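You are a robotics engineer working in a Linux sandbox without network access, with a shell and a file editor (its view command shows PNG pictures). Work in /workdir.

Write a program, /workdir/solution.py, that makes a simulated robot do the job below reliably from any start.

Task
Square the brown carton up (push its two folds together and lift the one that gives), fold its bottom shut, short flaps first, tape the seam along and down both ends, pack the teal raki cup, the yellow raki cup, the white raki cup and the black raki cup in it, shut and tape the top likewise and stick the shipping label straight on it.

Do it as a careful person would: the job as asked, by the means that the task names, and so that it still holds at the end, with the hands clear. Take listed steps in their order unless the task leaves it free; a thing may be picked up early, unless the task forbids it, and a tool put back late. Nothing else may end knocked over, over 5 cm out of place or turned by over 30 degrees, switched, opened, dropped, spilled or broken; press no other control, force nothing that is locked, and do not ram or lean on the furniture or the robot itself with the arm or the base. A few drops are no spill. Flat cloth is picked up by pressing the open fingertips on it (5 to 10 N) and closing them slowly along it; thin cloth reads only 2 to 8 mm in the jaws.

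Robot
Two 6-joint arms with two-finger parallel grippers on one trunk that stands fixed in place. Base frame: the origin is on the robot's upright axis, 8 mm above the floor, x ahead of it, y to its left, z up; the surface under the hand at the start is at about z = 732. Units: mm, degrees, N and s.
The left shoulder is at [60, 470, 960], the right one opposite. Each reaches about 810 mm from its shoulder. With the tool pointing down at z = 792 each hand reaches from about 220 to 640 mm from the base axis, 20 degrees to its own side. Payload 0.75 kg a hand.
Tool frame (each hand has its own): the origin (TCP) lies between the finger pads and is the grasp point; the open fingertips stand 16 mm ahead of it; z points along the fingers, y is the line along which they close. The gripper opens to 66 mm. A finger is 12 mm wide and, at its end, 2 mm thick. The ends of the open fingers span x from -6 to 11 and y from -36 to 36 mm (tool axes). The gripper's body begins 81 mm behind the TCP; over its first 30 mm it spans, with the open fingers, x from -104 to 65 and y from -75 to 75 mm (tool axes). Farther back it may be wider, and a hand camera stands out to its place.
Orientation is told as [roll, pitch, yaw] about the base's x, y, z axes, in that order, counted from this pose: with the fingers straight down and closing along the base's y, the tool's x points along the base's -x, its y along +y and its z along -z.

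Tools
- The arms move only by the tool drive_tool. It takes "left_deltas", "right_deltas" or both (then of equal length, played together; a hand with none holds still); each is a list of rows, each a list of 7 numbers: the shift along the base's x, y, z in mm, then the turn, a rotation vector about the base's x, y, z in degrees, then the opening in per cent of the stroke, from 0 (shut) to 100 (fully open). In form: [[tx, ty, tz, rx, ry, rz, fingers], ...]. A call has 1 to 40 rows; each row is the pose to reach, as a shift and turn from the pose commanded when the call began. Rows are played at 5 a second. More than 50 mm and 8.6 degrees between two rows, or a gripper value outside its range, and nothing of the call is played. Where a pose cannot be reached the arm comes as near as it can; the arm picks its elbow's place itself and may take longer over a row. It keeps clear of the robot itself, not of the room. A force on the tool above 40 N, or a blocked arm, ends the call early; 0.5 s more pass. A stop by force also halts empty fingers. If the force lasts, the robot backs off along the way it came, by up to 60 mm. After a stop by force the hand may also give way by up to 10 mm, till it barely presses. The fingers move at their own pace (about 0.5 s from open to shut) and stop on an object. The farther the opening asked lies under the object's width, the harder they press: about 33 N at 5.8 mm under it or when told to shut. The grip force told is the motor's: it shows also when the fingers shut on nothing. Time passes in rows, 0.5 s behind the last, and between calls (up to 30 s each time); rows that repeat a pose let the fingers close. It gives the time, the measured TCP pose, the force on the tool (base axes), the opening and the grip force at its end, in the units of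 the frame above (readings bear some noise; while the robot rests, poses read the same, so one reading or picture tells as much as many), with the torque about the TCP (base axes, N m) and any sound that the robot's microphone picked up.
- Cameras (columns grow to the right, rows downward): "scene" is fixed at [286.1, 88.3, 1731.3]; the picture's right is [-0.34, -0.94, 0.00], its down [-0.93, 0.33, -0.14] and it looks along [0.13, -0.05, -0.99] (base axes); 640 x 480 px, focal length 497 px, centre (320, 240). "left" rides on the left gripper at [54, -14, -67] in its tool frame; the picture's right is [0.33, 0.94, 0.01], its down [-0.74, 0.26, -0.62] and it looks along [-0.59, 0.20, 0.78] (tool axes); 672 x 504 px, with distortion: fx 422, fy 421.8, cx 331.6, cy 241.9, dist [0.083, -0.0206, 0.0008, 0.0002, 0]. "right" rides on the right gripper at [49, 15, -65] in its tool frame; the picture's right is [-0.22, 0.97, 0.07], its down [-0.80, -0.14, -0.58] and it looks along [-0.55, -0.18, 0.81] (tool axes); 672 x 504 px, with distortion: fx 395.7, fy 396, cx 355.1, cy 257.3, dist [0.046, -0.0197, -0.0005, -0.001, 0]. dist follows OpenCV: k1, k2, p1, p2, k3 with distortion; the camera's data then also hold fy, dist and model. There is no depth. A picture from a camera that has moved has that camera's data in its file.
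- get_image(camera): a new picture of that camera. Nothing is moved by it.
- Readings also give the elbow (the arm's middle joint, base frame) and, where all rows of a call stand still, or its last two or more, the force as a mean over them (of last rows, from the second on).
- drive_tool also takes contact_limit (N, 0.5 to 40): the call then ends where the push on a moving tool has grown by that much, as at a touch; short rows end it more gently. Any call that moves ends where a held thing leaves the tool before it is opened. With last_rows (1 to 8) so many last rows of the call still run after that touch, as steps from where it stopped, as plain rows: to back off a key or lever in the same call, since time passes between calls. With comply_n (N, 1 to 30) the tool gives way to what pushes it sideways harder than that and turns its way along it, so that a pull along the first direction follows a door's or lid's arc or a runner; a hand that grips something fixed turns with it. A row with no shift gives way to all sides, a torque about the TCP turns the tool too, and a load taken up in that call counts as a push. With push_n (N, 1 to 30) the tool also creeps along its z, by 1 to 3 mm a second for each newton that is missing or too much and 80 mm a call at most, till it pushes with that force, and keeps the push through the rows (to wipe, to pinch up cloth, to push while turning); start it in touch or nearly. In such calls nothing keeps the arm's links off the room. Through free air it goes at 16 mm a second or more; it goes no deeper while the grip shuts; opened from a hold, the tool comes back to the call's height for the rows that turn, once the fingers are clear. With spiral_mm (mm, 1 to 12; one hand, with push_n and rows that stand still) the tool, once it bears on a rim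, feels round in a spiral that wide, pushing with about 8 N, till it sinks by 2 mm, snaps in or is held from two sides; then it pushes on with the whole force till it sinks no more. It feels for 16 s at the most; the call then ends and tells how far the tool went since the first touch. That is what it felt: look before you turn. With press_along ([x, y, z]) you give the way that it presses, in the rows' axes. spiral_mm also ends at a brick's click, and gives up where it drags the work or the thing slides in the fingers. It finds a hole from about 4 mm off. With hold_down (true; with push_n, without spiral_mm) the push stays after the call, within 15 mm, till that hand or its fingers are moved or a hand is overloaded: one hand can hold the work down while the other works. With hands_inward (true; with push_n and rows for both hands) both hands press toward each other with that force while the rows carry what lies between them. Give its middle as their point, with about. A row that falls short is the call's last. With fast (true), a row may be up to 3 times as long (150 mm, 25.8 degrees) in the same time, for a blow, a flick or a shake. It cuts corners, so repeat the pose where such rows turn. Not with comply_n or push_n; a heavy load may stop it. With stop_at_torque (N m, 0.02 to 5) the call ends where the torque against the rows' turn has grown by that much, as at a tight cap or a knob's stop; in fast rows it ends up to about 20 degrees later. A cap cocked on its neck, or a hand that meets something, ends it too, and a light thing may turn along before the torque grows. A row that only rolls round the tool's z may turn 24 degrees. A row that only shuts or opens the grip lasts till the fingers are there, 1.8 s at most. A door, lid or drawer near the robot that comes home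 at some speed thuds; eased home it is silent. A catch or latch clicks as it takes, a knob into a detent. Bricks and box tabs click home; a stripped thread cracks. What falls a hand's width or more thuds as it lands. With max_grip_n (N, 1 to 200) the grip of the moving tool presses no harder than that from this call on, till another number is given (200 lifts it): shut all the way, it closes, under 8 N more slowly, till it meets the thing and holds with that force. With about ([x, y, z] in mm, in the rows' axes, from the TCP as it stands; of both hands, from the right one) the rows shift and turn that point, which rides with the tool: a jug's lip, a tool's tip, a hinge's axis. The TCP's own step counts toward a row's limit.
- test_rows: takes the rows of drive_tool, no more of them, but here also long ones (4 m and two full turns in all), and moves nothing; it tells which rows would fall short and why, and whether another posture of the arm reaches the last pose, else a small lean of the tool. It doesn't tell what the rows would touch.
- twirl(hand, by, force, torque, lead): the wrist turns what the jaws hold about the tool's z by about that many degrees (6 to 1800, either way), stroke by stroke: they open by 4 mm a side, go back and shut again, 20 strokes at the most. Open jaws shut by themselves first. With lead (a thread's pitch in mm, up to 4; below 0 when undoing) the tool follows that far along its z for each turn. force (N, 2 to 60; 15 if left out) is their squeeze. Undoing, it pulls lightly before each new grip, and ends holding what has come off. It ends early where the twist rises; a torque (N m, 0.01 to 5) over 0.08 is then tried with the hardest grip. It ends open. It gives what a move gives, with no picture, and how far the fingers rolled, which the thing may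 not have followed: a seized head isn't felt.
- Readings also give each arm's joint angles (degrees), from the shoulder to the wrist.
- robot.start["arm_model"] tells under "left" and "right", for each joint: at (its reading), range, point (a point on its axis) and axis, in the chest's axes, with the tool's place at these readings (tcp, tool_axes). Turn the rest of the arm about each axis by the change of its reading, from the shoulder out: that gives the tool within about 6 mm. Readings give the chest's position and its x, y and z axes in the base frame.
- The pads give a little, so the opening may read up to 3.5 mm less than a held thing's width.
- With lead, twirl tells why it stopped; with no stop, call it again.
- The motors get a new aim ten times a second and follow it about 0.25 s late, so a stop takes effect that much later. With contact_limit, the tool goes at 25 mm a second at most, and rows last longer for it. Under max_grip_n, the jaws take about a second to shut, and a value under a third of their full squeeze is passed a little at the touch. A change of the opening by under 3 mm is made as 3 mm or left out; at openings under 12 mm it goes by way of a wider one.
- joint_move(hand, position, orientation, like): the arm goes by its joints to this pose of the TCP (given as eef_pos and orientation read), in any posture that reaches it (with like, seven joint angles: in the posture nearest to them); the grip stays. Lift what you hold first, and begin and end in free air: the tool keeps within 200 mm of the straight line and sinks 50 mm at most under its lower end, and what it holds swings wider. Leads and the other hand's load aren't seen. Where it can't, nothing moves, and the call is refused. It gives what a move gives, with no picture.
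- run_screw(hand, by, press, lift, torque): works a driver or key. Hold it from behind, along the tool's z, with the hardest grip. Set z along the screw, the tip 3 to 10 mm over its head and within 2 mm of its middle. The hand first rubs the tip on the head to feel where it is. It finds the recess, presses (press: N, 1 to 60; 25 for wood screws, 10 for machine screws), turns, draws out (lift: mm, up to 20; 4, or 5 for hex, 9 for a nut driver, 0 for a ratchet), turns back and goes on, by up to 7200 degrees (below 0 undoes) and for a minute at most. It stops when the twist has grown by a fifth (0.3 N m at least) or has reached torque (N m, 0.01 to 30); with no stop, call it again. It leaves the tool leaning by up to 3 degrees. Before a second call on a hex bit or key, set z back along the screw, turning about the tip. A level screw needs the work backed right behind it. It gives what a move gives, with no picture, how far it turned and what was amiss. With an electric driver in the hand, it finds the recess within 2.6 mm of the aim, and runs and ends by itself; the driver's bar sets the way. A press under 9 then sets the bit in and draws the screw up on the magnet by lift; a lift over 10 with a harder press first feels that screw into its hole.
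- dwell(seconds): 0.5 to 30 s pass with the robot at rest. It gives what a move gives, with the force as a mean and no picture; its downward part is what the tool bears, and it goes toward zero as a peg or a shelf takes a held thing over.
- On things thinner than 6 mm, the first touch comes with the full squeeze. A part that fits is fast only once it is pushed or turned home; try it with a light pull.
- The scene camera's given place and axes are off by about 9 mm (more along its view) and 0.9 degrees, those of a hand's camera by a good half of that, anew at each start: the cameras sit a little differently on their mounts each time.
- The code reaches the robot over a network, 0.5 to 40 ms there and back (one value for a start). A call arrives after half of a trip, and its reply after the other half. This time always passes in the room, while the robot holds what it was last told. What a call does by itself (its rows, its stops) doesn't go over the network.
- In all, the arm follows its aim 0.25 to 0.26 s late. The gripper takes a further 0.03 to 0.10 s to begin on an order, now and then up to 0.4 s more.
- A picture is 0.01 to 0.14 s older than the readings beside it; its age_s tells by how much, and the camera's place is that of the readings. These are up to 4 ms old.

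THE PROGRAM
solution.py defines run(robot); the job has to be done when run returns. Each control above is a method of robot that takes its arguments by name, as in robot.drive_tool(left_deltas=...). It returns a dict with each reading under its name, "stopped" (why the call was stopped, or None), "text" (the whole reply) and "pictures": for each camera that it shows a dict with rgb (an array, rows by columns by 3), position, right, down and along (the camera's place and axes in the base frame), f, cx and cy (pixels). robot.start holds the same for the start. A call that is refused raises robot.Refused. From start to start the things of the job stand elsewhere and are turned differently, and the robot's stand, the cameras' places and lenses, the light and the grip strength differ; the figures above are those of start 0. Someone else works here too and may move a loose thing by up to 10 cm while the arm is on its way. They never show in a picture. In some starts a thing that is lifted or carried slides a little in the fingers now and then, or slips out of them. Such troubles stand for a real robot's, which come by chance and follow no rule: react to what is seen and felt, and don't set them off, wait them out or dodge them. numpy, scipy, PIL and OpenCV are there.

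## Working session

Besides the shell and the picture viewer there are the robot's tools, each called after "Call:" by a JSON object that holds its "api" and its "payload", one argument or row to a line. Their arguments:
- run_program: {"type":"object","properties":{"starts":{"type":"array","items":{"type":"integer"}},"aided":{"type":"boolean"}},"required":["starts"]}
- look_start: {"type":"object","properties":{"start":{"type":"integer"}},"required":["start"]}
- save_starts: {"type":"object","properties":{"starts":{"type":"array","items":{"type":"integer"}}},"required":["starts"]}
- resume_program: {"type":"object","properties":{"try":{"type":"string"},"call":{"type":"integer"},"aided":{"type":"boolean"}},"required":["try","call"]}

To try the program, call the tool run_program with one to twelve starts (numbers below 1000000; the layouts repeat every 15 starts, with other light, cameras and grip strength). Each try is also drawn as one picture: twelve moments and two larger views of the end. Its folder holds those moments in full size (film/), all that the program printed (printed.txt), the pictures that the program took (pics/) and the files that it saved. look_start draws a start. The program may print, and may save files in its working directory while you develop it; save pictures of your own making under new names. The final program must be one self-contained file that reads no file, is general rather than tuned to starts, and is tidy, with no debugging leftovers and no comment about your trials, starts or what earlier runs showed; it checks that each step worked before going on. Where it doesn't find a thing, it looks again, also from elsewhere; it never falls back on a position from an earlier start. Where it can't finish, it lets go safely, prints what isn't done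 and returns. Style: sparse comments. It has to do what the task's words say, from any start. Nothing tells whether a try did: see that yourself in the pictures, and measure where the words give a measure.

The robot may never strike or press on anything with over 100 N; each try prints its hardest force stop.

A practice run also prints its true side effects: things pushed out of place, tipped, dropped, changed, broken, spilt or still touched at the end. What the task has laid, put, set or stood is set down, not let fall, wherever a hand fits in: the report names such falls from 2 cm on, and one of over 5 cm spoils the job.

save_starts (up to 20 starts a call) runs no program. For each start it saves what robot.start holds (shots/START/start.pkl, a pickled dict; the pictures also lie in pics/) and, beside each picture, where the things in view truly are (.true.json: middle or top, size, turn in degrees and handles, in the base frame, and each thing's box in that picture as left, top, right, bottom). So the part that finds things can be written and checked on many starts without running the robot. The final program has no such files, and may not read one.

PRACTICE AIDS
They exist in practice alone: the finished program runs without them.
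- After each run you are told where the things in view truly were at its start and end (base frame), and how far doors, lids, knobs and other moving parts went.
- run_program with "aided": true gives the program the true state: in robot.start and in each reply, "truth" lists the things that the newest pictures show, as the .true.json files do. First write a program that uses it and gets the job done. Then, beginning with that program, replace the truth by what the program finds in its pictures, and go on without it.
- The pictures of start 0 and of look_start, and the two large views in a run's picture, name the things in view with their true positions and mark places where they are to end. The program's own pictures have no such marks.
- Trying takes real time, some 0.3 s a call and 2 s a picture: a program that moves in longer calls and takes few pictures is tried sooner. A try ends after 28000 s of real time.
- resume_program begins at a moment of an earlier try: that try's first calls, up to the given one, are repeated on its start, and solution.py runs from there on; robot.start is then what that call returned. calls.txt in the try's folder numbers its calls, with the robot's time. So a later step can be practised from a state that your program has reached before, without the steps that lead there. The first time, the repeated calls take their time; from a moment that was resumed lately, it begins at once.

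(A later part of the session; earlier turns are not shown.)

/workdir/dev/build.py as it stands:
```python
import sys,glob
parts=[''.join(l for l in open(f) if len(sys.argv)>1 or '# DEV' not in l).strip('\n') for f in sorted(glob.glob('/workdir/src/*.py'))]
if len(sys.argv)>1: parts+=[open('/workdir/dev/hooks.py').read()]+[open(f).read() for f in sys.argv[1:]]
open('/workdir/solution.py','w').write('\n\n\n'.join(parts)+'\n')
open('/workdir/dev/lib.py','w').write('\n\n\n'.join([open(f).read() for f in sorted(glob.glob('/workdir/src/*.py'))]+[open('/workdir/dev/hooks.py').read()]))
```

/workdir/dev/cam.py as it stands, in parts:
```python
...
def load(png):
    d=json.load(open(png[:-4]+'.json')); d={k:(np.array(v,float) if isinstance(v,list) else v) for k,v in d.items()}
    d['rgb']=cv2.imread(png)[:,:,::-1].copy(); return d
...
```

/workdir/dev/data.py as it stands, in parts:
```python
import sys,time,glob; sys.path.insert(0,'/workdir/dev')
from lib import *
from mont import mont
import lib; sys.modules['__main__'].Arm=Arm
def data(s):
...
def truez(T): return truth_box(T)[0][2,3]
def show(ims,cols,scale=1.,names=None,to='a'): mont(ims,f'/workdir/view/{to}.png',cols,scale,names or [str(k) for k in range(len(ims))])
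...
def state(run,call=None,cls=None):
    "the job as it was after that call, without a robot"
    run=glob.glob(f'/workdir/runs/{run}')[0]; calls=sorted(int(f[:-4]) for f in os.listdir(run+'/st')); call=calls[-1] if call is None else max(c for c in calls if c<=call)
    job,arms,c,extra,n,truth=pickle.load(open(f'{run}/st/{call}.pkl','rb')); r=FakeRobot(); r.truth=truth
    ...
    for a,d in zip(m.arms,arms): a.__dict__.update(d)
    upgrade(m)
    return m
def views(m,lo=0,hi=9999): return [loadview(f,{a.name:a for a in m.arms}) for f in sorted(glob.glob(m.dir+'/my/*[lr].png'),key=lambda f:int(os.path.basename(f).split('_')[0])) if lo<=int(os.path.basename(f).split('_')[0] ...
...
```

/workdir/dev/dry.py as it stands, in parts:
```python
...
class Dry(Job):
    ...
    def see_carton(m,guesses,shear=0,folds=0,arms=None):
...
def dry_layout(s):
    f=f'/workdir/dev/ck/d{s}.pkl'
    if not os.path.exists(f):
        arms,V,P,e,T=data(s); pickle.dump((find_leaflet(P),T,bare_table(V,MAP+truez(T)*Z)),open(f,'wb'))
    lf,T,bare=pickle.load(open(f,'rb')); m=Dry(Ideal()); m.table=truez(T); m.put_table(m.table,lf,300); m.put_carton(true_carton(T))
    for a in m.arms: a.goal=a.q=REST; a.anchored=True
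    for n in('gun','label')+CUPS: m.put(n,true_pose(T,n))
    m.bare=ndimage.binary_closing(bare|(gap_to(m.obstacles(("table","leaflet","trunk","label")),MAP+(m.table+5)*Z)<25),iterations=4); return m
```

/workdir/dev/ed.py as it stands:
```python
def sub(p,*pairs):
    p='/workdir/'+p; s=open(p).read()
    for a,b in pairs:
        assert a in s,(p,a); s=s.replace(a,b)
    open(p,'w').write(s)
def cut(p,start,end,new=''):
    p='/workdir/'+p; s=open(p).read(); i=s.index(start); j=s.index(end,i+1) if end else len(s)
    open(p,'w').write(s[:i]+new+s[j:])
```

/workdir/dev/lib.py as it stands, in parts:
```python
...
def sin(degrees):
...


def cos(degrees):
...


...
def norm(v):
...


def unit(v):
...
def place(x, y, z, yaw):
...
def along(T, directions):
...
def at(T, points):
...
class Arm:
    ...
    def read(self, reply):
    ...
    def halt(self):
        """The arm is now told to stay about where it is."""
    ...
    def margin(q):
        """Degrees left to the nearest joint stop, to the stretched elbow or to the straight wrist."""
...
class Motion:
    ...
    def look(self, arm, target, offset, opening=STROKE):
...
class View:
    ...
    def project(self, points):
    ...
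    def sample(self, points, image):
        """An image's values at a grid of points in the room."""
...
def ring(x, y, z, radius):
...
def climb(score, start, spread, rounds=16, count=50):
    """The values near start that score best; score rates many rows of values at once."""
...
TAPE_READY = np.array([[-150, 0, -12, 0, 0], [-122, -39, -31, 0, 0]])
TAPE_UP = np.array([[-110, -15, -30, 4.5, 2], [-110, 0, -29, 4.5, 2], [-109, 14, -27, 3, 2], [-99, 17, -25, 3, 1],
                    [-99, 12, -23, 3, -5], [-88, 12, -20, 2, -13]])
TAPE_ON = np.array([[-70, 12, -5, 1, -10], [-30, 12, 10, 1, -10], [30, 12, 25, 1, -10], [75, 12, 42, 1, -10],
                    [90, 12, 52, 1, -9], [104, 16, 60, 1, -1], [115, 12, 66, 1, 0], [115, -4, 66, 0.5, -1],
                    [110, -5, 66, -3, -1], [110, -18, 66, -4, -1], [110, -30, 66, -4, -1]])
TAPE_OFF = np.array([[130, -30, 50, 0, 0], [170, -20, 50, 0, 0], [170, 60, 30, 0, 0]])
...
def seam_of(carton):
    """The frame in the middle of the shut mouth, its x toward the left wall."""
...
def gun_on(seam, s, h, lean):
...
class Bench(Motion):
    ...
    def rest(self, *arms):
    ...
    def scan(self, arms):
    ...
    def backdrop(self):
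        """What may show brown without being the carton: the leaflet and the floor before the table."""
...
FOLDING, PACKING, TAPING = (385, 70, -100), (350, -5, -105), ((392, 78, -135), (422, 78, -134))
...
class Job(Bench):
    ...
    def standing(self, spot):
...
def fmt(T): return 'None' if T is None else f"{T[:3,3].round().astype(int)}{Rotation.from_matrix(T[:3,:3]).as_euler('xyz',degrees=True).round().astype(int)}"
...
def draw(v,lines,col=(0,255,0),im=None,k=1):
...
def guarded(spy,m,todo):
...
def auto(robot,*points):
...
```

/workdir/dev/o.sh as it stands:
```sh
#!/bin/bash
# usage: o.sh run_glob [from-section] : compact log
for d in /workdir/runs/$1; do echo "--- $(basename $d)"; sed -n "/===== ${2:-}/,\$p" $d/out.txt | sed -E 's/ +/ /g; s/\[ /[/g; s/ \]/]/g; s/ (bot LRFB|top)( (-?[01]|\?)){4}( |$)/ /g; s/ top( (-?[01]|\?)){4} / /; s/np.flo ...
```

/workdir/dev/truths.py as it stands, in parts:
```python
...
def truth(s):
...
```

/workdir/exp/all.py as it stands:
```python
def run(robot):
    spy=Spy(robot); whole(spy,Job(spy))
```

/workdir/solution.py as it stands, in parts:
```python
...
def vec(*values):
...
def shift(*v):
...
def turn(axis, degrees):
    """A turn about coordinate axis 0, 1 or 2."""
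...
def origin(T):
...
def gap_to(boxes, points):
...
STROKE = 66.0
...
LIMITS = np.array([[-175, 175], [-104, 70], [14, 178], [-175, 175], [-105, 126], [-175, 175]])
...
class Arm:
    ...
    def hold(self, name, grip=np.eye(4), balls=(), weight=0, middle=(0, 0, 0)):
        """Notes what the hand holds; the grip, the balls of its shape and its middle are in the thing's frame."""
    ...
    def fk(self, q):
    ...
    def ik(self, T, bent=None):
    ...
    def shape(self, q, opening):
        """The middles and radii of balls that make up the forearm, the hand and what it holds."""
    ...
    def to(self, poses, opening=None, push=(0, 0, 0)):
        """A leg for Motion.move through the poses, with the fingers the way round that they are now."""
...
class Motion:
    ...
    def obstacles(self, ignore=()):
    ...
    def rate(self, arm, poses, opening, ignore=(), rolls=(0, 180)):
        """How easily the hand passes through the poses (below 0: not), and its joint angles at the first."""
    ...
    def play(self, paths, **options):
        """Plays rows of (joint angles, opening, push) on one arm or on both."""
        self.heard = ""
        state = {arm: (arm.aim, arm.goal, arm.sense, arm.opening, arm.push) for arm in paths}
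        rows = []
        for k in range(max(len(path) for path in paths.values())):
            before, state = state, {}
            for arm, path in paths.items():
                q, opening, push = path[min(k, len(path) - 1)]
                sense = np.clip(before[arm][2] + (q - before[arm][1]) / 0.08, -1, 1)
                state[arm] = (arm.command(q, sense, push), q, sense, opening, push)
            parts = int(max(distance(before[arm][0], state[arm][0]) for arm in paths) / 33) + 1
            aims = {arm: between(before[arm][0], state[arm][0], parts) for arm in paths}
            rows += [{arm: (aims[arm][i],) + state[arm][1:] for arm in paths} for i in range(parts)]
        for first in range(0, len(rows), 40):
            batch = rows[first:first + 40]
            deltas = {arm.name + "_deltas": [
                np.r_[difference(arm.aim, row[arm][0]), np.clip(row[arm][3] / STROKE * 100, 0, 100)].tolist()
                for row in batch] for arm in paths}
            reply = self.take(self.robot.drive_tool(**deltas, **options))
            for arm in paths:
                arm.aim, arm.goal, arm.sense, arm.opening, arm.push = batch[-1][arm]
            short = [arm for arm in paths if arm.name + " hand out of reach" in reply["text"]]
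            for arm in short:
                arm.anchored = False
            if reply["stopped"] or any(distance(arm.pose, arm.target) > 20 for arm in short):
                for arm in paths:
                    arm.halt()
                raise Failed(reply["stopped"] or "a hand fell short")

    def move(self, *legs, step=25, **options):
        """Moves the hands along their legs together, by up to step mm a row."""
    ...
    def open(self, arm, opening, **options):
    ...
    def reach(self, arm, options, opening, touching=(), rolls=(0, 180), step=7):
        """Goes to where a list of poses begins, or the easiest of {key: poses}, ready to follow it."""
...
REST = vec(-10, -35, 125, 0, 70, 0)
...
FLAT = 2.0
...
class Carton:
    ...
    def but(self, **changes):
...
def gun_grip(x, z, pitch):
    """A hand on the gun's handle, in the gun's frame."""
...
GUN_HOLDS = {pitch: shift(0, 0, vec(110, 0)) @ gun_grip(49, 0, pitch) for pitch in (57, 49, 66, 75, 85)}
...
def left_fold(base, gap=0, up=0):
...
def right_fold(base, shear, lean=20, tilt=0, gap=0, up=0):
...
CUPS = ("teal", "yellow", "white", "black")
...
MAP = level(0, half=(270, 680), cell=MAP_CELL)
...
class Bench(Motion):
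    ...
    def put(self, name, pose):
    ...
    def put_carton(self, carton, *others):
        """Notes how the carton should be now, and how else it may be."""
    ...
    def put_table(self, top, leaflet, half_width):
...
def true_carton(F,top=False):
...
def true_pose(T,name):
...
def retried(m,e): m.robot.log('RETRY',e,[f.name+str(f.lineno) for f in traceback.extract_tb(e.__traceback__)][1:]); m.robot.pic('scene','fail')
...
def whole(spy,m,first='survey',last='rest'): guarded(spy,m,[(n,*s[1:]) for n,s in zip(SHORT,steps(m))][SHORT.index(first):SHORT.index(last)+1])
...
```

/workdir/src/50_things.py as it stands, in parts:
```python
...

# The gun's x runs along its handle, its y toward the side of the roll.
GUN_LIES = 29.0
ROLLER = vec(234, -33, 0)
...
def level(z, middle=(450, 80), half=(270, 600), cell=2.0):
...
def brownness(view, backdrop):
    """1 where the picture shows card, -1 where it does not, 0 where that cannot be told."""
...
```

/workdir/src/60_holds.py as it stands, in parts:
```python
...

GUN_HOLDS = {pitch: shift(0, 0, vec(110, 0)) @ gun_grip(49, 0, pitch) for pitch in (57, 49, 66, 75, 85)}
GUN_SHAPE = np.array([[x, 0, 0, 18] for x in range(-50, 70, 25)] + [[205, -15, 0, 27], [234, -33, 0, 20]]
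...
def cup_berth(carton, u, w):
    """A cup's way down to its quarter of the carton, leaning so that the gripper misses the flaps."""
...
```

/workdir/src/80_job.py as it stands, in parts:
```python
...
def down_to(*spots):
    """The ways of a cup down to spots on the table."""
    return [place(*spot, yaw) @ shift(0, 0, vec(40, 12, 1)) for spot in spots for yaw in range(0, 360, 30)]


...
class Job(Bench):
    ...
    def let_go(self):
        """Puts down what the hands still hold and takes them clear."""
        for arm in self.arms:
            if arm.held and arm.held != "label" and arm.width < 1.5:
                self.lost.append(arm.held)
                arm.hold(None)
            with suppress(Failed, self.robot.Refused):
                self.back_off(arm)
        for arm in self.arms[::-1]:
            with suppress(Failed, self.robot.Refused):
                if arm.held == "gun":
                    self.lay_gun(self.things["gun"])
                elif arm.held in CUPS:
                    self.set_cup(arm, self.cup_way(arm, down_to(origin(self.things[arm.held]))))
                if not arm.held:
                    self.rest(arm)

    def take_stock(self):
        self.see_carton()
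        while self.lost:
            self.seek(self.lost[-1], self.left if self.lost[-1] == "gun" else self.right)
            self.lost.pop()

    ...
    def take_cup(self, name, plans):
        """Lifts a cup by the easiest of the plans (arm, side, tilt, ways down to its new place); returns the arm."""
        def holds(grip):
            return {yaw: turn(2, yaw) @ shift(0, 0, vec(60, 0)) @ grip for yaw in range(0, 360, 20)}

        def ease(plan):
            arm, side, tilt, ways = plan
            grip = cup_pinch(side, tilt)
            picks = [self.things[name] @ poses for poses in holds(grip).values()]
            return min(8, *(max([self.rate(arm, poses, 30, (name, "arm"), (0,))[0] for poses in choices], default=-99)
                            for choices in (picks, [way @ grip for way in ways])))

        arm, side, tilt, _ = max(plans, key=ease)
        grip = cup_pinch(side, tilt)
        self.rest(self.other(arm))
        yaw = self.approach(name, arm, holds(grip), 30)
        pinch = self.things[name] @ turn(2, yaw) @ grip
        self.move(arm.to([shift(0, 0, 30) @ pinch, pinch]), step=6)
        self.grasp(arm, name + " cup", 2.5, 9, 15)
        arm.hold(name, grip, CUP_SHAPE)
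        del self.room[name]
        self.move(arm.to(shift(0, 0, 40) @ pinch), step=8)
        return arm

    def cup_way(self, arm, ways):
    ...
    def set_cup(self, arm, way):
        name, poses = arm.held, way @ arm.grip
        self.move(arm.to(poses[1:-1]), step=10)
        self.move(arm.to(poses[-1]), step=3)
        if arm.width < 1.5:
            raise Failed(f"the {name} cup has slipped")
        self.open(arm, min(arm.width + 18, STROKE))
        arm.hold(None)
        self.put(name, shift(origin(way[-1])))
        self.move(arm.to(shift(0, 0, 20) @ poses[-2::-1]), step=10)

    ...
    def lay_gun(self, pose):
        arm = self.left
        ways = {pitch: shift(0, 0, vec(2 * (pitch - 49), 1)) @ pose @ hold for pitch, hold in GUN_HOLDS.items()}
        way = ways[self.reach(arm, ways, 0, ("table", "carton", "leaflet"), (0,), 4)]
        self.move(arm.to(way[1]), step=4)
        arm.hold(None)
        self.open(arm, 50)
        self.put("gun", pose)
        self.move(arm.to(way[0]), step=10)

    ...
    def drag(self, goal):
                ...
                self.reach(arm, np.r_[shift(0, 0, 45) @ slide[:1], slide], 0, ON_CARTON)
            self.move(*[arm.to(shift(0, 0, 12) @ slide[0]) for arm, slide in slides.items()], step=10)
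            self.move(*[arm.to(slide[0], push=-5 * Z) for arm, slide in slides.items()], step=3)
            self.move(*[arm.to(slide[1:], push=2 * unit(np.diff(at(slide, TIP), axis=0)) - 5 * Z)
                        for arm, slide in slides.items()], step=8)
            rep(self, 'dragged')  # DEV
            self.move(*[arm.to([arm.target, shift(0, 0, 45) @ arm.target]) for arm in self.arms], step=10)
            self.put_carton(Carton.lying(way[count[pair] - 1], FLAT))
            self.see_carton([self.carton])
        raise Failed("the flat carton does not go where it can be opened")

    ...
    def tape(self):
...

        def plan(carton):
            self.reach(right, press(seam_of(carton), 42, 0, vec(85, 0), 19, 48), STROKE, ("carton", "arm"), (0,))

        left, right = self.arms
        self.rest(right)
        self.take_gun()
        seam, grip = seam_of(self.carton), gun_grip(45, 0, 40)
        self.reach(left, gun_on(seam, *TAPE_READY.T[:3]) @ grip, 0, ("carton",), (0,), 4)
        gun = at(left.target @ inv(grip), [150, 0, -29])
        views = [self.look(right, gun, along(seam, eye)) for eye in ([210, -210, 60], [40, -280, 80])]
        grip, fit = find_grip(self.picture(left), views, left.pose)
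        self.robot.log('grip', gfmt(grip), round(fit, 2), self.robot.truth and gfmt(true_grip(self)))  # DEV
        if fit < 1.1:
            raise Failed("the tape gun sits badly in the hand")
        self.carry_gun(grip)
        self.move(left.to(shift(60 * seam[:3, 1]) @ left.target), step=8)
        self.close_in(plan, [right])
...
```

```bash
cd /workdir && python - <<'E'
import sys; sys.path.insert(0,'/workdir/dev')
from ed import *
J='src/80_job.py'
sub(J,("            self.see_carton([self.carton])\n","            self.see_carton()\n"),
("""        self.open(arm, min(arm.width + 18, STROKE))
        arm.hold(None)
        self.put(name, shift(origin(way[-1])))
""","""        arm.hold(None)
        self.put(name, shift(origin(way[-1])))
        self.open(arm, min(arm.width + 18, STROKE))
"""),('" cup", 2.5, 9, 15)','" cup", 2.5, 12, 15)'),
("""        self.move(arm.to(way[1]), step=4)
        arm.hold(None)
        self.open(arm, 50)
        self.put("gun", pose)
""","""        for height in (20, 14, 8, 4, 0):
            self.move(arm.to(shift(0, 0, height) @ way[1]), step=4)
            if (arm.pose - arm.target)[2, 3] > 4:
                break
        self.robot.log('laid', height, arm.force)  # DEV
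        arm.hold(None)
        self.put("gun", pose)
        self.open(arm, 50)
"""),
("""        ways = {pitch: shift(0, 0, vec(2 * (pitch - 49), 1)) @ pose @ hold for pitch, hold in GUN_HOLDS.items()}
        way = ways[self.reach(arm, ways, 0, ("table", "carton", "leaflet"), (0,), 4)]
""","""        ways = [shift(0, 0, vec(2 * (pitch - 49), 1)) @ pose @ GUN_HOLDS[pitch] for pitch in sorted(GUN_HOLDS)]
        touching = ("table", "carton", "leaflet")
        way = max(ways, key=lambda way: min(self.rate(arm, way, 0, touching, (0,))[0], 5))
        self.reach(arm, way, 0, touching, (0,), 4)
"""))
E
cat > dev/sim.py <<'E'
# offline: whole job with a robot that follows exactly, stubbed vision and optional random mishaps
from data import *
import traceback,random
class Ideal(FakeRobot):
    fresh={}; n=0; p=0; last={'clock':0}; loud=False
    class Refused(Exception): pass
    def box(s): return np.eye(4),0
    def log(s,*a):
        if a[0] in('RETRY','FAILED') or s.loud: print('  ',s.n,*a)
    def pic(s,*a): pass
    def dump(s): pass
    def __getattr__(s,n):
        def call(**k):
            s.n+=1; return dict(stopped='mishap' if n=='drive_tool' and random.random()<s.p else None,text='')
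        return call
class Dry(Job):
    def take(m,r): m.heard='rip snap'; return r
    def play(m,paths,**k):
        for a,p in paths.items():
            a.q=p[-1][0]; a.width=p[-1][1] or {'gun':22}.get(a.held,4)
        Job.play(m,paths,**k)
    def grasp(m,a,what,lo,hi,f=200): m.open(a,0); a.width=(lo+hi)/2
    def picture(m,a): return None
    def find(m,name,*a): return m.things[name],.5
    def crack(m,base,h):
        m.move(m.left.to(left_fold(base)),m.right.to(right_fold(base,2))); return 0
    def choose(m,a,options,o,ig=(),rolls=(0,180)):
        try: k,q=Job.choose(m,a,options,o,ig,rolls)
        except Failed: print('  NO',a.name,{k:why(m,a,p,o,ig,rolls) for k,p in list(options.items())[:8]}); raise
        w=why(m,a,options[k],o,ig,rolls)
        if int(w[:3])<m.tight: print('  tight',a.name,'/'.join(f.name for f in traceback.extract_stack()[-5:-2]),k,w)
        return k,q
    tight=4
def stub():
    lib.rep=lib.lablog=lib.rollerlog=lib.off=lib.coff=lambda *a:0
    lib.fit_carton=lambda v,b,g,*a:(g[0],.95); lib.agreement=lambda *a:.9; lib.taped=lambda *a:True
    lib.find_grip=lambda *a:(gun_grip(40,0,35),1.7)
def why(m,a,p,o=24,ig=(),rolls=(0,180)):
    p=np.reshape(p,(-1,4,4)); e,q0=m.rate(a,p,o,ig,rolls)
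    if e>12: return '%3d     '%e
    if a.fk(q0)[:3,0]@p[0][:3,0]<0: p=p@turn(2,180)
    q=a.ik(p,np.sign(q0[4])); sh=a.shape(q,o); g={n:(gap_to(b,sh[0])-sh[1]).min(-1) for n,b in m.room.items() if n not in ig}; n=min(g,key=lambda n:g[n].min())
    mg=np.minimum(q-LIMITS[:,0],LIMITS[:,1]-q)
    return '%3d%-5s'%(max(e,-99),n[:3]+str(g[n].argmin()) if g[n].min()<e+3 else 'j%d@%d'%(mg.min(0).argmin(),mg.min(1).argmin()) if mg.min()<e+3 else 'sg%d'%np.abs(q[:,4]).argmin())
def dry(run,call=None):
    m=state(run,call,Dry); m.robot=Ideal(); stub(); return m
def dry_layout(s):
    stub(); lf,T,bare=pickle.load(open(f'/workdir/dev/ck/d{s}.pkl','rb')); m=Dry(Ideal()); m.table=truez(T); m.put_table(m.table,lf,300); m.put_carton(true_carton(T).but(shear=FLAT,folds=[0]*4))
    for a in m.arms: a.goal=a.q=REST; a.anchored=True
    for n in('gun','label')+CUPS: m.put(n,true_pose(T,n))
    m.gun_home=m.things['gun']
    m.bare=ndimage.binary_closing(bare|(gap_to(m.obstacles(("table","leaflet","trunk","label")),MAP+(m.table+5)*Z)<25),iterations=4); return m
if __name__=='__main__':
    for s in eval(sys.argv[1]):
        t=time.time(); random.seed(s); m=dry_layout(s%15); m.robot.p=float(sys.argv[2]) if len(sys.argv)>2 else 0
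        if m.robot.p: lib.retried=lambda m,e: 'mishap' in str(e) or retried(m,e); m.tight=0
        try: whole(m.robot,m,'square')
        except Exception: print(traceback.format_exc()[-420:])
        print('layout',s,m.robot.n,'calls',round(time.time()-t),'s',flush=True)
E
rm dev/dry.py; python dev/build.py exp/all.py; python -m pyflakes solution.py 2>&1 | head; python dev/sim.py 'range(15)' | cut -c1-220
```

```text
python3.13: No module named pyflakes
   225 RETRY the left hand cannot reach [388.  -5. 985.] ['pack1504', 'set_cup1496', 'move432']
layout 0 436 calls 36 s
layout 1 380 calls 33 s
layout 2 424 calls 31 s
layout 3 391 calls 29 s
   140 RETRY the left hand cannot reach [ 372.   58. 1105.] ['tape1889', 'roll1857', 'move432']
   184 RETRY the left hand cannot reach [ 372.   58. 1105.] ['tape1889', 'roll1857', 'move432']
   227 RETRY the left hand cannot reach [ 372.   58. 1105.] ['tape1889', 'roll1857', 'move432']
   270 RETRY the left hand cannot reach [ 372.   58. 1105.] ['tape1889', 'roll1857', 'move432']
   286 FAILED the left hand cannot reach [ 372.   58. 1105.]
layout 4 286 calls 26 s
layout 5 415 calls 30 s
   232 RETRY the right hand cannot reach [ 383.  -24. 1000.] ['pack1504', 'set_cup1496', 'move432']
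  tight right take_cup/approach/come 340   3car1 
   249 RETRY the right hand cannot reach [ 383.  -24. 1000.] ['pack1504', 'set_cup1496', 'move432']
  tight right take_cup/approach/come 340   3car1 
   266 RETRY the right hand cannot reach [ 383.  -24. 1000.] ['pack1504', 'set_cup1496', 'move432']
  tight right take_cup/approach/come 340   3car1 
   283 RETRY the right hand cannot reach [ 383.  -24. 1000.] ['pack1504', 'set_cup1496', 'move432']
   287 FAILED the right hand cannot reach [ 383.  -24. 1000.]
layout 6 287 calls 25 s
   221 RETRY the right hand cannot reach [ 383.  -24. 1002.] ['pack1504', 'set_cup1496', 'move432']
  tight left take_cup/approach/come 340   3car1 
   258 RETRY the right hand cannot reach [ 312.   -5. 1002.] ['pack1504', 'set_cup1496', 'move432']
   276 RETRY the right hand cannot reach [ 312.   -5. 1002.] ['pack1504', 'set_cup1496', 'move432']
   294 RETRY the right hand cannot reach [ 312.   -5. 1002.] ['pack1504', 'set_cup1496', 'move432']
   311 RETRY the right hand cannot reach [ 312.   -5. 1002.] ['pack1504', 'set_cup1496', 'move432']
   315 FAILED the right hand cannot reach [ 312.   -5. 1002.]
layout 7 315 calls 27 s
   168 RETRY the left hand cannot reach [ 372.   58. 1119.] ['tape1889', 'roll1857', 'move432']
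   211 RETRY the left hand cannot reach [ 372.   58. 1119.] ['tape1889', 'roll1857', 'move432']
   256 RETRY the left hand cannot reach [ 372.   58. 1119.] ['tape1889', 'roll1857', 'move432']
   300 RETRY the left hand cannot reach [ 372.   58. 1119.] ['tape1889', 'roll1857', 'move432']
   316 FAILED the left hand cannot reach [ 372.   58. 1119.]
layout 8 316 calls 25 s
  tight left take_gun/approach/come 75   2tru1 
   148 RETRY the left hand cannot reach [ 372.   58. 1107.] ['tape1889', 'roll1857', 'move432']
  tight left attempt/let_go/lay_gun 0   2tru1 
  tight left take_gun/approach/come 75   2tru1 
   191 RETRY the left hand cannot reach [ 372.   58. 1107.] ['tape1889', 'roll1857', 'move432']
  tight left attempt/let_go/lay_gun 0   2tru1 
  tight left take_gun/approach/come 75   2tru1 
   234 RETRY the left hand cannot reach [ 372.   58. 1107.] ['tape1889', 'roll1857', 'move432']
  tight left attempt/let_go/lay_gun 0   2tru1 
  tight left take_gun/approach/come 75   2tru1 
   277 RETRY the left hand cannot reach [ 372.   58. 1107.] ['tape1889', 'roll1857', 'move432']
  tight left attempt/let_go/lay_gun 0   2tru1 
   293 FAILED the left hand cannot reach [ 372.   58. 1107.]
layout 9 293 calls 24 s
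layout 10 381 calls 27 s
   235 RETRY the right hand cannot reach [383. -24. 998.] ['pack1504', 'set_cup1496', 'move432']
  tight right take_cup/approach/come 340   3car1 
   252 RETRY the right hand cannot reach [383. -24. 998.] ['pack1504', 'set_cup1496', 'move432']
  tight right take_cup/approach/come 340   3car1 
   269 RETRY the right hand cannot reach [383. -24. 998.] ['pack1504', 'set_cup1496', 'move432']
  tight right take_cup/approach/come 340   3car1 
   286 RETRY the right hand cannot reach [383. -24. 998.] ['pack1504', 'set_cup1496', 'move432']
   290 FAILED the right hand cannot reach [383. -24. 998.]
layout 11 290 calls 27 s
layout 12 377 calls 30 s
   158 RETRY the left hand cannot reach [ 372.   58. 1117.] ['tape1889', 'roll1857', 'move432']
   202 RETRY the left hand cannot reach [ 372.   58. 1117.] ['tape1889', 'roll1857', 'move432']
   246 RETRY the left hand cannot reach [ 372.   58. 1117.] ['tape1889', 'roll1857', 'move432']
   290 RETRY the left hand cannot reach [ 372.   58. 1117.] ['tape1889', 'roll1857', 'move432']
   307 FAILED the left hand cannot reach [ 372.   58. 1117.]
layout 13 307 calls 25 s
  tight left take_gun/approach/come 75   0j5@0 
   168 RETRY the left hand cannot reach [ 372.   58. 1116.] ['tape1889', 'roll1857', 'move432']
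  tight left attempt/let_go/lay_gun 0   0j5@0 
  tight left take_gun/approach/come 75   0j5@0 
   211 RETRY the left hand cannot reach [ 372.   58. 1116.] ['tape1889', 'roll1857', 'move432']
  tight left attempt/let_go/lay_gun 0   0j5@0 
  tight left take_gun/approach/come 75   0j5@0 
   254 RETRY the left hand cannot reach [ 372.   58. 1116.] ['tape1889', 'roll1857', 'move432']
  tight left attempt/let_go/lay_gun 0   0j5@0 
  tight left take_gun/approach/come 75   0j5@0 
   298 RETRY the left hand cannot reach [ 372.   58. 1116.] ['tape1889', 'roll1857', 'move432']
  tight left attempt/let_go/lay_gun 0   0j5@0 
   314 FAILED the left hand cannot reach [ 372.   58. 1116.]
layout 14 314 calls 23 s
```

```bash
cd /workdir && ./p <<'E'
from sim import *
m=dry_layout(4)
W=np.vstack([TAPE_READY,TAPE_UP,TAPE_ON,[[110,-32,20,0,0]],TAPE_OFF])
for table in (728,750):
 for sealed in (0,1):
  m.table=table; m.carton.sealed=sealed; c=m.standing(TAPING[sealed]); S=seam_of(c)
  for x,p in ((45,40),(30,30),(36,34),(46,48)):
    P=gun_on(S,*W.T[:3])@gun_grip(x,0,p); o=[]
    for b in (1,-1):
        q=m.left.ik(P,b); mg=m.left.margin(q); k=mg.argmin(); o.append(f'{mg.min():.0f}@{k} {q[k].round()} jump{np.abs(np.diff(q,axis=0)).max():.0f}')
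    print(table,sealed,x,p,*o)
E
```

```text
728 0 45 40 26@18 [  1.  44.  67.  73.  85. -36.] jump35 -1@9 [  52.    5.   86. -176.  -48. -171.] jump332
728 0 30 30 6@4 [ 86.  48.  20. -39. 100.  22.] jump38 1@9 [  50.   11.   72. -174.  -66. -173.] jump340
728 0 36 34 21@18 [  1.  49.  55.  69.  92. -30.] jump37 1@9 [  51.    8.   78. -174.  -59. -172.] jump337
728 0 46 48 30@9 [53.  2. 94.  2. 35. 11.] jump41 -3@9 [  53.    2.   94. -178.  -35. -169.] jump327
728 1 45 40 15@18 [  1.  55.  59.  73.  83. -39.] jump38 -1@9 [  49.   10.   92. -172.  -37. -176.] jump327
728 1 30 30 2@15 [  0.  68.  25.  68. 100. -19.] jump46 -2@9 [  48.   15.   79. -172.  -55. -177.] jump336
728 1 36 34 9@18 [  1.  61.  45.  69.  91. -31.] jump40 -1@9 [  48.   13.   85. -172.  -48. -176.] jump333
728 1 46 48 19@9 [ 50.   8. 100.   6.  24.   5.] jump47 0@9 [  50.    8.  100. -174.  -24. -175.] jump317
750 0 45 40 28@18 [  1.  42.  66.  72.  86. -33.] jump37 -1@9 [  52.    5.   82. -176.  -52. -171.] jump335
750 0 30 30 -3@1 [ 88.  57.  11. -43. 102.  22.] jump39 -3@1 [  88.   57.   11.  137. -102. -158.] jump341
750 0 36 34 15@22 [ 10.  35.  29.  42.  97. -13.] jump38 0@9 [  51.    9.   73. -175.  -63. -172.] jump339
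750 0 46 48 33@18 [  1.  37.  76.  78.  78. -39.] jump38 -4@9 [  53.    1.   90. -179.  -39. -169.] jump329
750 1 45 40 17@18 [  1.  53.  59.  73.  84. -37.] jump36 -0@9 [  49.   10.   89. -173.  -41. -175.] jump330
750 1 30 30 -3@21 [  1.  66.  11.  58. 102. -16.] jump44 -3@21 [   1.   66.   11. -122. -102.  164.] jump338
750 1 36 34 11@18 [  1.  59.  45.  69.  92. -29.] jump39 -1@9 [  48.   12.   81. -172.  -52. -176.] jump335
750 1 46 48 22@18 [  1.  48.  70.  79.  76. -44.] jump44 0@9 [  50.    7.   97. -175.  -28. -174.] jump321
```

```bash
cd /workdir && python - <<'E'
import sys; sys.path.insert(0,'/workdir/dev')
from ed import *
J='src/80_job.py'
sub(J,("vec(40, 12, 1)","vec(55, 12, 1)"),("arm.to(shift(0, 0, 20) @ poses[-2::-1])","arm.to(poses[-2::-1])"),
("""        self.reach(left, gun_on(seam, *TAPE_READY.T[:3]) @ grip, 0, ("carton",), (0,), 4)
""","""        whole_way = np.vstack([TAPE_READY, TAPE_UP, TAPE_ON])
        self.reach(left, gun_on(seam, *whole_way.T[:3]) @ grip, 0, ("carton", "arm"), (0,), 4)
"""))
sub('src/60_holds.py',("(57, 49, 66, 75, 85)","(49, 57, 66, 75, 85)"))
sub(J,("pose @ GUN_HOLDS[pitch] for pitch in sorted(GUN_HOLDS)]","pose @ hold for pitch, hold in GUN_HOLDS.items()]"))
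E
cat > exp/x.py <<'E'
def run(robot):
    spy,m=auto(robot,('091_start32',514))
    def data():
        R=m.right; R.hold(None); R.read(robot.start); R.halt(); spy.log(fmt(R.pose),spy.truth['white raki cup'])
        m.rest()
        for e in ((-100,-80,270),(20,-80,270)): m.look(R,vec(*origin(R.pose)[:2],m.table)*[0,0,1]+[637,-105,20],vec(*e))
        for e in ((-130,0,150),(0,-130,150),(-20,60,190)): m.look(R,vec(637,-105,m.table+20),vec(*e))
        m.scan([R])
        arm=m.take_cup('black',[(R,-1,15,[cup_berth(m.carton,1,-1)])]); way=m.cup_way(arm,[cup_berth(m.carton,1,-1)])
        m.move(arm.to(way[0]@shift(0,0,25)@turn(0,35)@shift(0,0,-25)@arm.grip)); m.open(arm,40); arm.hold(None)
        for u in (-35,35): m.look(R,at(m.carton.pose,[0,0,-20]),along(m.carton.pose,[u,0,290]))
        spy.log([spy.truth[n+' raki cup'] for n in CUPS])
    guarded(spy,m,[('data',data)])
E
python dev/build.py exp/x.py; python dev/sim.py 'range(15)' | cut -c1-220
```

```text
layout 0 417 calls 33 s
layout 1 380 calls 31 s
layout 2 424 calls 31 s
layout 3 391 calls 30 s
layout 4 370 calls 29 s
  NO left {0: '  0lea18'}
   326 RETRY the left hand has no room to work ['tape1869', 'reach490', 'choose28', 'choose390']
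  NO left {0: '  0lea18'}
   345 RETRY the left hand has no room to work ['tape1869', 'reach490', 'choose28', 'choose390']
  NO left {0: '  0lea18'}
   364 RETRY the left hand has no room to work ['tape1869', 'reach490', 'choose28', 'choose390']
  NO left {0: '  0lea18'}
   383 RETRY the left hand has no room to work ['tape1869', 'reach490', 'choose28', 'choose390']
   393 FAILED the left hand has no room to work
layout 5 393 calls 31 s
  tight left take_gun/approach/come 49   3j5@1 
  tight left take_gun/approach/come 49   3j5@1 
layout 6 401 calls 30 s
layout 7 402 calls 30 s
layout 8 398 calls 29 s
  tight left take_gun/approach/come 75   2tru1 
  tight left attempt/tape/lay_gun 0   2tru1 
  tight left take_gun/approach/come 75   2tru1 
  tight left attempt/tape/lay_gun 0   2tru1 
layout 9 377 calls 31 s
layout 10 381 calls 28 s
layout 11 417 calls 31 s
layout 12 378 calls 30 s
layout 13 390 calls 31 s
  tight left take_gun/approach/come 75   0j5@0 
  tight left attempt/tape/lay_gun 0   0j5@0 
  tight left take_gun/approach/come 75   0j5@0 
  tight left attempt/tape/lay_gun 0   0j5@0 
layout 14 399 calls 27 s
```

Call:
{"api": "resume_program", "payload": {
  "try": "091_start32",
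  "call": 514,
  "aided": true
}}

```text
start 32: the program ran to its end; ended at 1748 s after 275 calls; force stops 0; side effects: none; picture: runs/093_start32/film.png
truly, at the start (base frame, mm): teal raki cup middle [293.0, -21.0, 759.0], turned 92.0 degrees; brown carton inside top [313.0, 207.0, 807.0], turned -17.0 degrees; yellow raki cup middle [289.0, 57.0, 759.0], turned -7.0 degrees; white raki cup middle [538.0, -15.0, 759.0], turned -163.0 degrees; black raki cup middle [279.0, -201.0, 759.0], turned -142.0 degrees; shipping label middle [467.0, -158.0, 809.0], turned -69.0 degrees; brown carton back bottom flap middle [435.0, 126.0, 744.0], turned to 0.0 degrees (shut 90.0, open 0.0); brown carton back wall middle [459.0, 204.0, 744.0], turned to 178.0 degrees (shut 90.0, open 0.0); brown carton front bottom flap middle [301.0, 167.0, 735.0], turned to -0.0 degrees (shut 90.0, open 0.0); brown carton left bottom flap middle [278.0, 178.0, 742.0], turned to 0.0 degrees (shut 90.0, open 0.0); brown carton left wall middle [301.0, 252.0, 742.0], turned to 2.0 degrees (shut 90.0, open 0.0); brown carton right bottom flap middle [460.0, 123.0, 738.0], turned to -0.0 degrees (shut 90.0, open 0.0); label feeder middle [491.0, -148.0, 771.0], turned -69.0 degrees; brown carton back top flap middle [482.0, 282.0, 744.0], turned to 0.0 degrees (shut 90.0, open 0.0); brown carton left top flap middle [323.0, 326.0, 742.0], turned to 0.0 degrees (shut 90.0, open 0.0); brown carton front top flap middle [348.0, 322.0, 735.0], turned to -0.0 degrees (shut 90.0, open 0.0)
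truly, at the end (base frame, mm): brown carton middle [425.0, -17.0, 781.0], turned -104.0 degrees; teal raki cup middle [396.0, 23.0, 766.0], turned 9.0 degrees; brown carton inside top [356.0, 1.0, 741.0], turned -104.0 degrees; yellow raki cup middle [380.0, -47.0, 766.0], turned -54.0 degrees; white raki cup middle [632.0, -99.0, 756.0], turned 128.0 degrees; black raki cup middle [390.0, -207.0, 756.0], turned 104.0 degrees; shipping label middle [467.0, -158.0, 809.0], turned -69.0 degrees; blue t-shirt middle [401.0, -504.0, 760.0], its own corners (two of the hem, then the upper outer ends) [[345.0, -524.0, 739.0], [373.0, -479.0, 735.0], [408.0, -538.0, 735.0], [408.0, -358.0, 741.0]], the middle of its top edge [443.0, -468.0, 735.0], 20% lying open; red tape gun middle [506.0, 549.0, 763.0], turned -29.0 degrees
truly, parts that move: brown carton back bottom flap turns from 90 (shut) to 0 (open) degrees: 0 at the start, -9.3 to 90.3 on the way, 90.1 at the end; brown carton back wall turns from 90 (shut) to 0 (open) degrees: 178 at the start, 45 to 178 on the way, 90.8 at the end; brown carton front bottom flap turns from 90 (shut) to 0 (open) degrees: -0 at the start, -1.5 to 90.3 on the way, 90.1 at the end; brown carton left bottom flap turns from 90 (shut) to 0 (open) degrees: 0 at the start, 0 to 104.6 on the way, 89.8 at the end; brown carton left wall turns from 90 (shut) to 0 (open) degrees: 2 at the start, 2 to 135 on the way, 89.2 at the end; brown carton right bottom flap turns from 90 (shut) to 0 (open) degrees: -0 at the start, -0.1 to 105.8 on the way, 89.8 at the end; brown carton back top flap turns from 90 (shut) to 0 (open) degrees: 0 at the start, -0.2 to 4.6 on the way, 1.3 at the end; brown carton left top flap turns from 90 (shut) to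 0 (open) degrees: 0 at the start, 0 to 0.5 on the way, 0.4 at the end
```

```bash
cd /workdir && dev/o.sh '093*' | cut -c1-600; ./p <<'E'
m=state('093*'); V=views(m); print([v.name for v in V]); show([V[k].rgb[:,:,::-1] for k in (0,1,2,3,-2,-1)],3,.7)
E
```

```text
--- 093_start32
#514 ===== data t 1207.7
#514 [594 -138 926][-158 17 -70] {'name': 'white raki cup', 'centre': [638.0, -106.0, 757.0], 'size': [49.0, 46.0, 51.0], 'yaw': 128.0, 'tilt': 88, 'foot_top_z': [728.0, 786.0]}
#560 spot black 1 [276 -200 731][0 0 0] 0.39 [1.3 2.9 -0.2 0]
#562 grasp black cup right 3.9
#564 RETRY the right hand cannot reach [319 2 947] ['data2124', 'move430']
#588 carton [354 -5 778][0 0 -104] 90 [3 1 -4 1] 0.95 off[2.7 -0.9 0.2 0 -0.1 0] true 91 [1.3 0 -4.6 0.4]
#588 [594 -138 926][-158 17 -70] {'name': 'white raki cup', 'centre': [632.0, -99.0, 756.0], 'size': [49.0, 46.0, 51.0], 'yaw': 128.0, 'tilt': 88, 'foot_top_z': [722.0, 790.0]}
#635 spot black 1 [268 -195 731][0 0 0] 0.39 [-1.6 4.4 -0.2 0]
#637 grasp black cup right 4.2
#639 RETRY the right hand cannot reach [319 2 947] ['data2124', 'move430']
#662 carton [353 -5 778][0 0 -104] 90 [3 1 -4 1] 0.95 off[2.2 -0.7 0.2 0 -0.1 0.1] true 91 [1.3 0 -4.6 0.4]
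#662 [594 -138 926][-158 17 -70] {'name': 'white raki cup', 'centre': [632.0, -99.0, 756.0], 'size': [49.0, 46.0, 51.0], 'yaw': 128.0, 'tilt': 88, 'foot_top_z': [722.0, 790.0]}
#708 spot black 1 [264 -193 731][0 0 0] 0.39 [0.8 3.7 -0.2 0]
#710 grasp black cup right 5.1
#712 RETRY the right hand cannot reach [319 3 947] ['data2124', 'move430']
#735 carton [354 -5 778][0 0 -104] 90 [3 1 -4 1] 0.95 off[2.6 -1.1 0.2 0 -0.1 0.1] true 91 [1.3 0 -4.6 0.4]
#735 [594 -138 926][-158 17 -70] {'name': 'white raki cup', 'centre': [632.0, -99.0, 756.0], 'size': [49.0, 46.0, 51.0], 'yaw': 128.0, 'tilt': 88, 'foot_top_z': [722.0, 790.0]}
#781 spot black 1 [262 -192 731][0 0 0] 0.4 [0.9 3.1 -0.2 0]
#783 grasp black cup right 3.9
#785 >> heard: thud | stopped in row 14 (right hand): the held thing left the tool; the commanded pose is now the measured one
#785 RETRY stopped in row 14 (right hand): the held thing left the tool; the commanded pose is now the measured one ['data2123', 'cup_way1475', 'reach489', 'go482', 'play419']
#789 FAILED stopped in row 14 (right hand): the held thing left the tool; the commanded pose is now the measured one
#789 END t 1748.3 cpu 22
['521_r', '525_r', '529_r', '533_r', '537_r', '541_r', '544_r', '547_r', '550_r', '554_r', '560_r', '576_l', '580_l', '584_r', '588_r', '595_r', '598_r', '601_r', '605_r', '609_r', '613_r', '616_r', '620_r', '624_r', '628_r', '635_r', '650_l', '654_l', '658_r', '662_r', '668_r', '671_r', '675_r', '679_r', '682_r', '686_r', '690_r', '694_r', '698_r', '702_r', '708_r', '723_l', '727_l', '731_r', '735_r', '742_r', '745_r', '749_r', '753_r', '757_r', '761_r', '764_r', '767_r', '771_r', '774_r', '781_r']
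```

View /workdir/view/a.png

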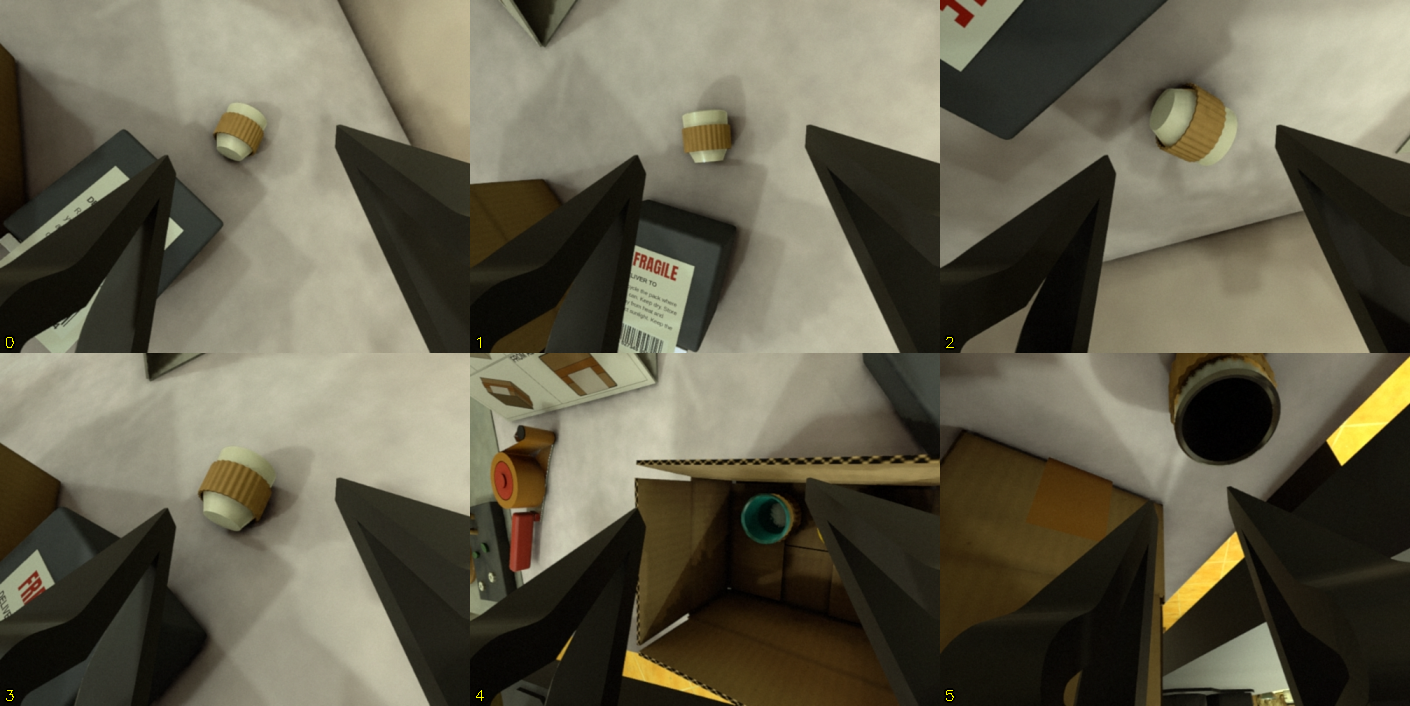

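```bash
cd /workdir && python - <<'E'
import sys; sys.path.insert(0,'/workdir/dev')
from ed import *
sub('src/50_things.py',("\n# The gun's x runs","""# Its edges: height, radius, the way that they face along the axis.
CUP_RINGS = ((0, 14, -1), (13.5, 23, -1), (38, 24, 0), (50, 21.7, 1))

# The gun's x runs"""))
open('/workdir/src/50_things.py','a').write('''

def cup_likeness(views, poses, reach):
    """How sharply the views show a cup's edges at each of the poses, whichever way up."""
    z, radius, end = np.repeat(CUP_RINGS, 24, 0).T
    out = vec(cos(15 * np.arange(len(z))), sin(15 * np.arange(len(z))), 0)
    points, tangents = at(poses, radius[:, None] * out + z[:, None] * Z), along(poses, np.cross(Z, out))
    total, count = 0, 20
    for view in views:
        eye = unit(origin(view.pose) - points)
        seen = ((along(poses, out) * eye).sum(-1) > 0) | (end * (poses[:, None, :3, 2] * eye).sum(-1) > 0.5)
        seen = seen * view.sample(points, view.clear)
        shades = cv2.GaussianBlur(np.log(view.tones + 0.08), (0, 0), 0.7 * reach)
        a, b = [view.sample(points + side * unit(np.cross(tangents, eye)), shades) for side in (-reach, reach)]
        total, count = total + (seen * np.tanh(1.5 * norm(a - b))).sum(-1), count + seen.sum(-1)
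    return total / count


def find_fallen_cup(views, points):
    """The pose of a cup that lies or stands, either way up, at one of the points, and how well it shows."""
    def posed(values):
        return place(*values.T[:4]) @ shift(0, 0, 24) @ turn(1, values.T[4]) @ shift(0, 0, -25)

    turns = [(yaw, 90) for yaw in range(0, 360, 12)] + [(0, 0), (0, 180)]
    tries = [np.c_[points, np.tile(angles, (len(points), 1))] for angles in turns]
    fits = [cup_likeness(views, posed(values), 2.5) for values in tries]
    best = [climb(lambda v: cup_likeness(views, posed(v), 1.2), tries[k][fits[k].argmax()], vec(2, 2, 1, 4, 2), 10)
            for k in np.argsort(np.max(fits, 1))[-6:]]
    fits = cup_likeness(views, posed(np.array(best)), 1.2)
    STATE['fits'] = np.c_[best, 100 * fits]  # DEV
    return posed(best[fits.argmax()]), fits.max()


def brown_spot(views, backdrop, points):
    """Which of a grid of points the views show brownest."""
    weights = [brownness(view, backdrop) for view in views]
    seen = [view.sample(points, weight) for view, weight in zip(views, weights)]
    return ndimage.gaussian_filter(np.sum(seen, 0) / (np.abs(seen).sum(0) + 0.5), 3)
''')
E
python dev/build.py exp/x.py; ./p <<'E'
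m=state('093*',554); V=views(m,515,554); im=[]
for W in (V[:2],V[2:5],V[5:],V[:1]):
    P=level(m.table+30,cell=4); b=brown_spot(W,m.backdrop(),P); b[gap_to(m.obstacles(('table',)),P)<20]=-1; k=np.unravel_index(b.argmax(),b.shape); print(P[k],b[k])
    t=time.time(); T,f=find_fallen_cup(W,level(m.table,P[k][:2],(21,21),3).reshape(-1,3)); print(lib.STATE['fits'][::-1][:4],time.time()-t)
    if W[0] is V[2]:
        for v in W:
            c=v.project(at(T,[0,0,25]))*3; i=draw(v,[at(T,ring(0,0,z,r)) for z,r,e in CUP_RINGS],k=3); im.append(i[int(c[1])-250:int(c[1])+250,int(c[0])-250:int(c[0])+250])
print(find_fallen_cup(V[:2],level(m.table,(560,-20),(21,21),3).reshape(-1,3))[1],find_fallen_cup(V[:2],level(m.table,(500,-130),(21,21),3).reshape(-1,3))[1],at(lib.STATE['g'],V[3].truth['white raki cup']['centre']))
show(im,3,.8)
E
```

```text
[384.  112.  760.9] 0.55439395
[[398.6 102.5 732.  301.3  90.2  27. ]
 [389.6 101.3 729.8 276.6  92.9  28.3]
 [381.1 114.6 732.6   6.7 178.8  25.4]
 [392.9  97.1 733.1 274.6  93.5  29.2]] 0.895165205001831
[416.   56.  760.9] 0.6284092
[[434.7  42.  731.1 155.8  87.5  29.1]
 [435.2  41.6 731.1 150.7  94.2  30.8]
 [435.7  40.2 733.1 157.   86.8  28.8]
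 [437.7  36.8 733.2 266.   79.9  29.8]] 1.3275659084320068
[308.    0.  760.9] 0.88248813
[[320.7  20.8 733.   29.9  84.7  15. ]
 [327.4  26.1 732.9 287.3 100.4  17.6]
 [316.6  22.6 735.3 147.3  84.6  14.7]
 [324.7  25.8 734.8 284.2 105.1  18.4]] 2.1889405250549316
[ 632.  -100.   760.9] 0.32781085
[[ 622.3 -111.6  729.8   -3.1   -4.2   38.4]
 [ 624.6 -102.8  729.3    0.4  175.9   40. ]
 [ 630.2 -100.8  726.7   39.4   78.2   37.9]
 [ 626.7 -104.8  734.1   36.2   83.3   35.5]] 0.4474050998687744
0.1564628649980594 0.3296678494184445 [ 628.1 -101.1  753.2]
Traceback (most recent call last):
  File "/tmp/p.py", line 10, in <module>
    show(im,3,.8)
    ~~~~^^^^^^^^^
  File "/workdir/dev/data.py", line 12, in show
    def show(ims,cols,scale=1.,names=None,to='a'): mont(ims,f'/workdir/view/{to}.png',cols,scale,names or [str(k) for k in range(len(ims))])
                                                   ~~~~^^^^^^^^^^^^^^^^^^^^^^^^^^^^^^^^^^^^^^^^^^^^^^^^^^^^^^^^^^^^^^^^^^^^^^^^^^^^^^^^^^^^^
  File "/workdir/dev/mont.py", line 6, in mont
    im=cv2.resize(im,None,fx=scale,fy=scale,interpolation=cv2.INTER_AREA if scale<1 else cv2.INTER_CUBIC)
cv2.error: OpenCV(4.12.0) /io/opencv/modules/imgproc/src/resize.cpp:4208: error: (-215:Assertion failed) !ssize.empty() in function 'resize'
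```

View /workdir/view/a.png

```text
The path /workdir/view/a.png does not exist. Please provide a valid path.
```

```bash
cd /workdir && cat > /tmp/f.py <<'E'
m=state('093*',554); V=views(m,515,554); im=[]
known=[(p,h+8) for p,h in m.obstacles(('table','trunk','label','leaflet'))]+m.backdrop()
for W in (V[:2],V[2:5],V[5:],V[:5]):
    P=level(m.table+30,cell=4); b=brown_spot(W,known,P); k=np.unravel_index(b.argmax(),b.shape); print(P[k],b[k],b[norm(P-P[k])>60].max())
    t=time.time(); T,f=find_fallen_cup(W,level(m.table,P[k][:2],(15,15),3).reshape(-1,3)); F=lib.STATE['fits']; print(F[np.argsort(-F[:,-1])][:4],time.time()-t)
    if W[0] is V[2]:
        for v in W:
            c=v.project(at(T,[0,0,25]))*3; i=draw(v,[at(T,ring(0,0,z,r)) for z,r,e in CUP_RINGS],k=3); im.append(i[int(c[1])-250:int(c[1])+250,int(c[0])-250:int(c[0])+250])
show(im,3,.8)
E
./p < /tmp/f.py
```

```text
[ 632.  -104.   760.9] 0.38442406 9.0832604e-05
[[ 628.5 -101.6  728.2   38.3   82.6   47. ]
 [ 628.9 -101.9  727.6   38.4   82.7   46.9]
 [ 628.  -102.4  729.2   39.5   85.    45.8]
 [ 633.1 -100.8  728.8  217.8  106.5   42.8]] 0.728381872177124
[ 628.  -100.   760.9] 0.34582308 0.006825484
[[ 628.2 -101.6  725.8   37.7   84.8   45.6]
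 [ 626.2 -104.2  726.4   -3.4  179.2   43.7]
 [ 628.6 -100.9  726.4  220.4   92.6   38.6]
 [ 628.4 -106.7  728.8  194.4   83.8   33.6]] 1.0741021633148193
[636.  -96.  760.9] 0.39117005 0.24949372
[[ 622.3 -107.5  731.4   37.1   95.2   52.6]
 [ 621.  -108.8  733.2   36.1   94.2   52.3]
 [ 624.9 -105.2  731.9  216.4   90.6   47.4]
 [ 626.3 -104.4  730.7  216.5   90.8   47.2]] 1.8315911293029785
[ 632.  -104.   760.9] 0.39990255 0.0
[[ 628.2 -101.2  726.1   38.6   84.2   49.4]
 [ 628.7 -101.8  727.3   38.1   83.3   49.1]
 [ 627.3 -101.6  725.8   40.1   88.9   46.6]
 [ 626.5 -103.8  726.2   -6.   179.8   43.5]] 1.7776098251342773
```

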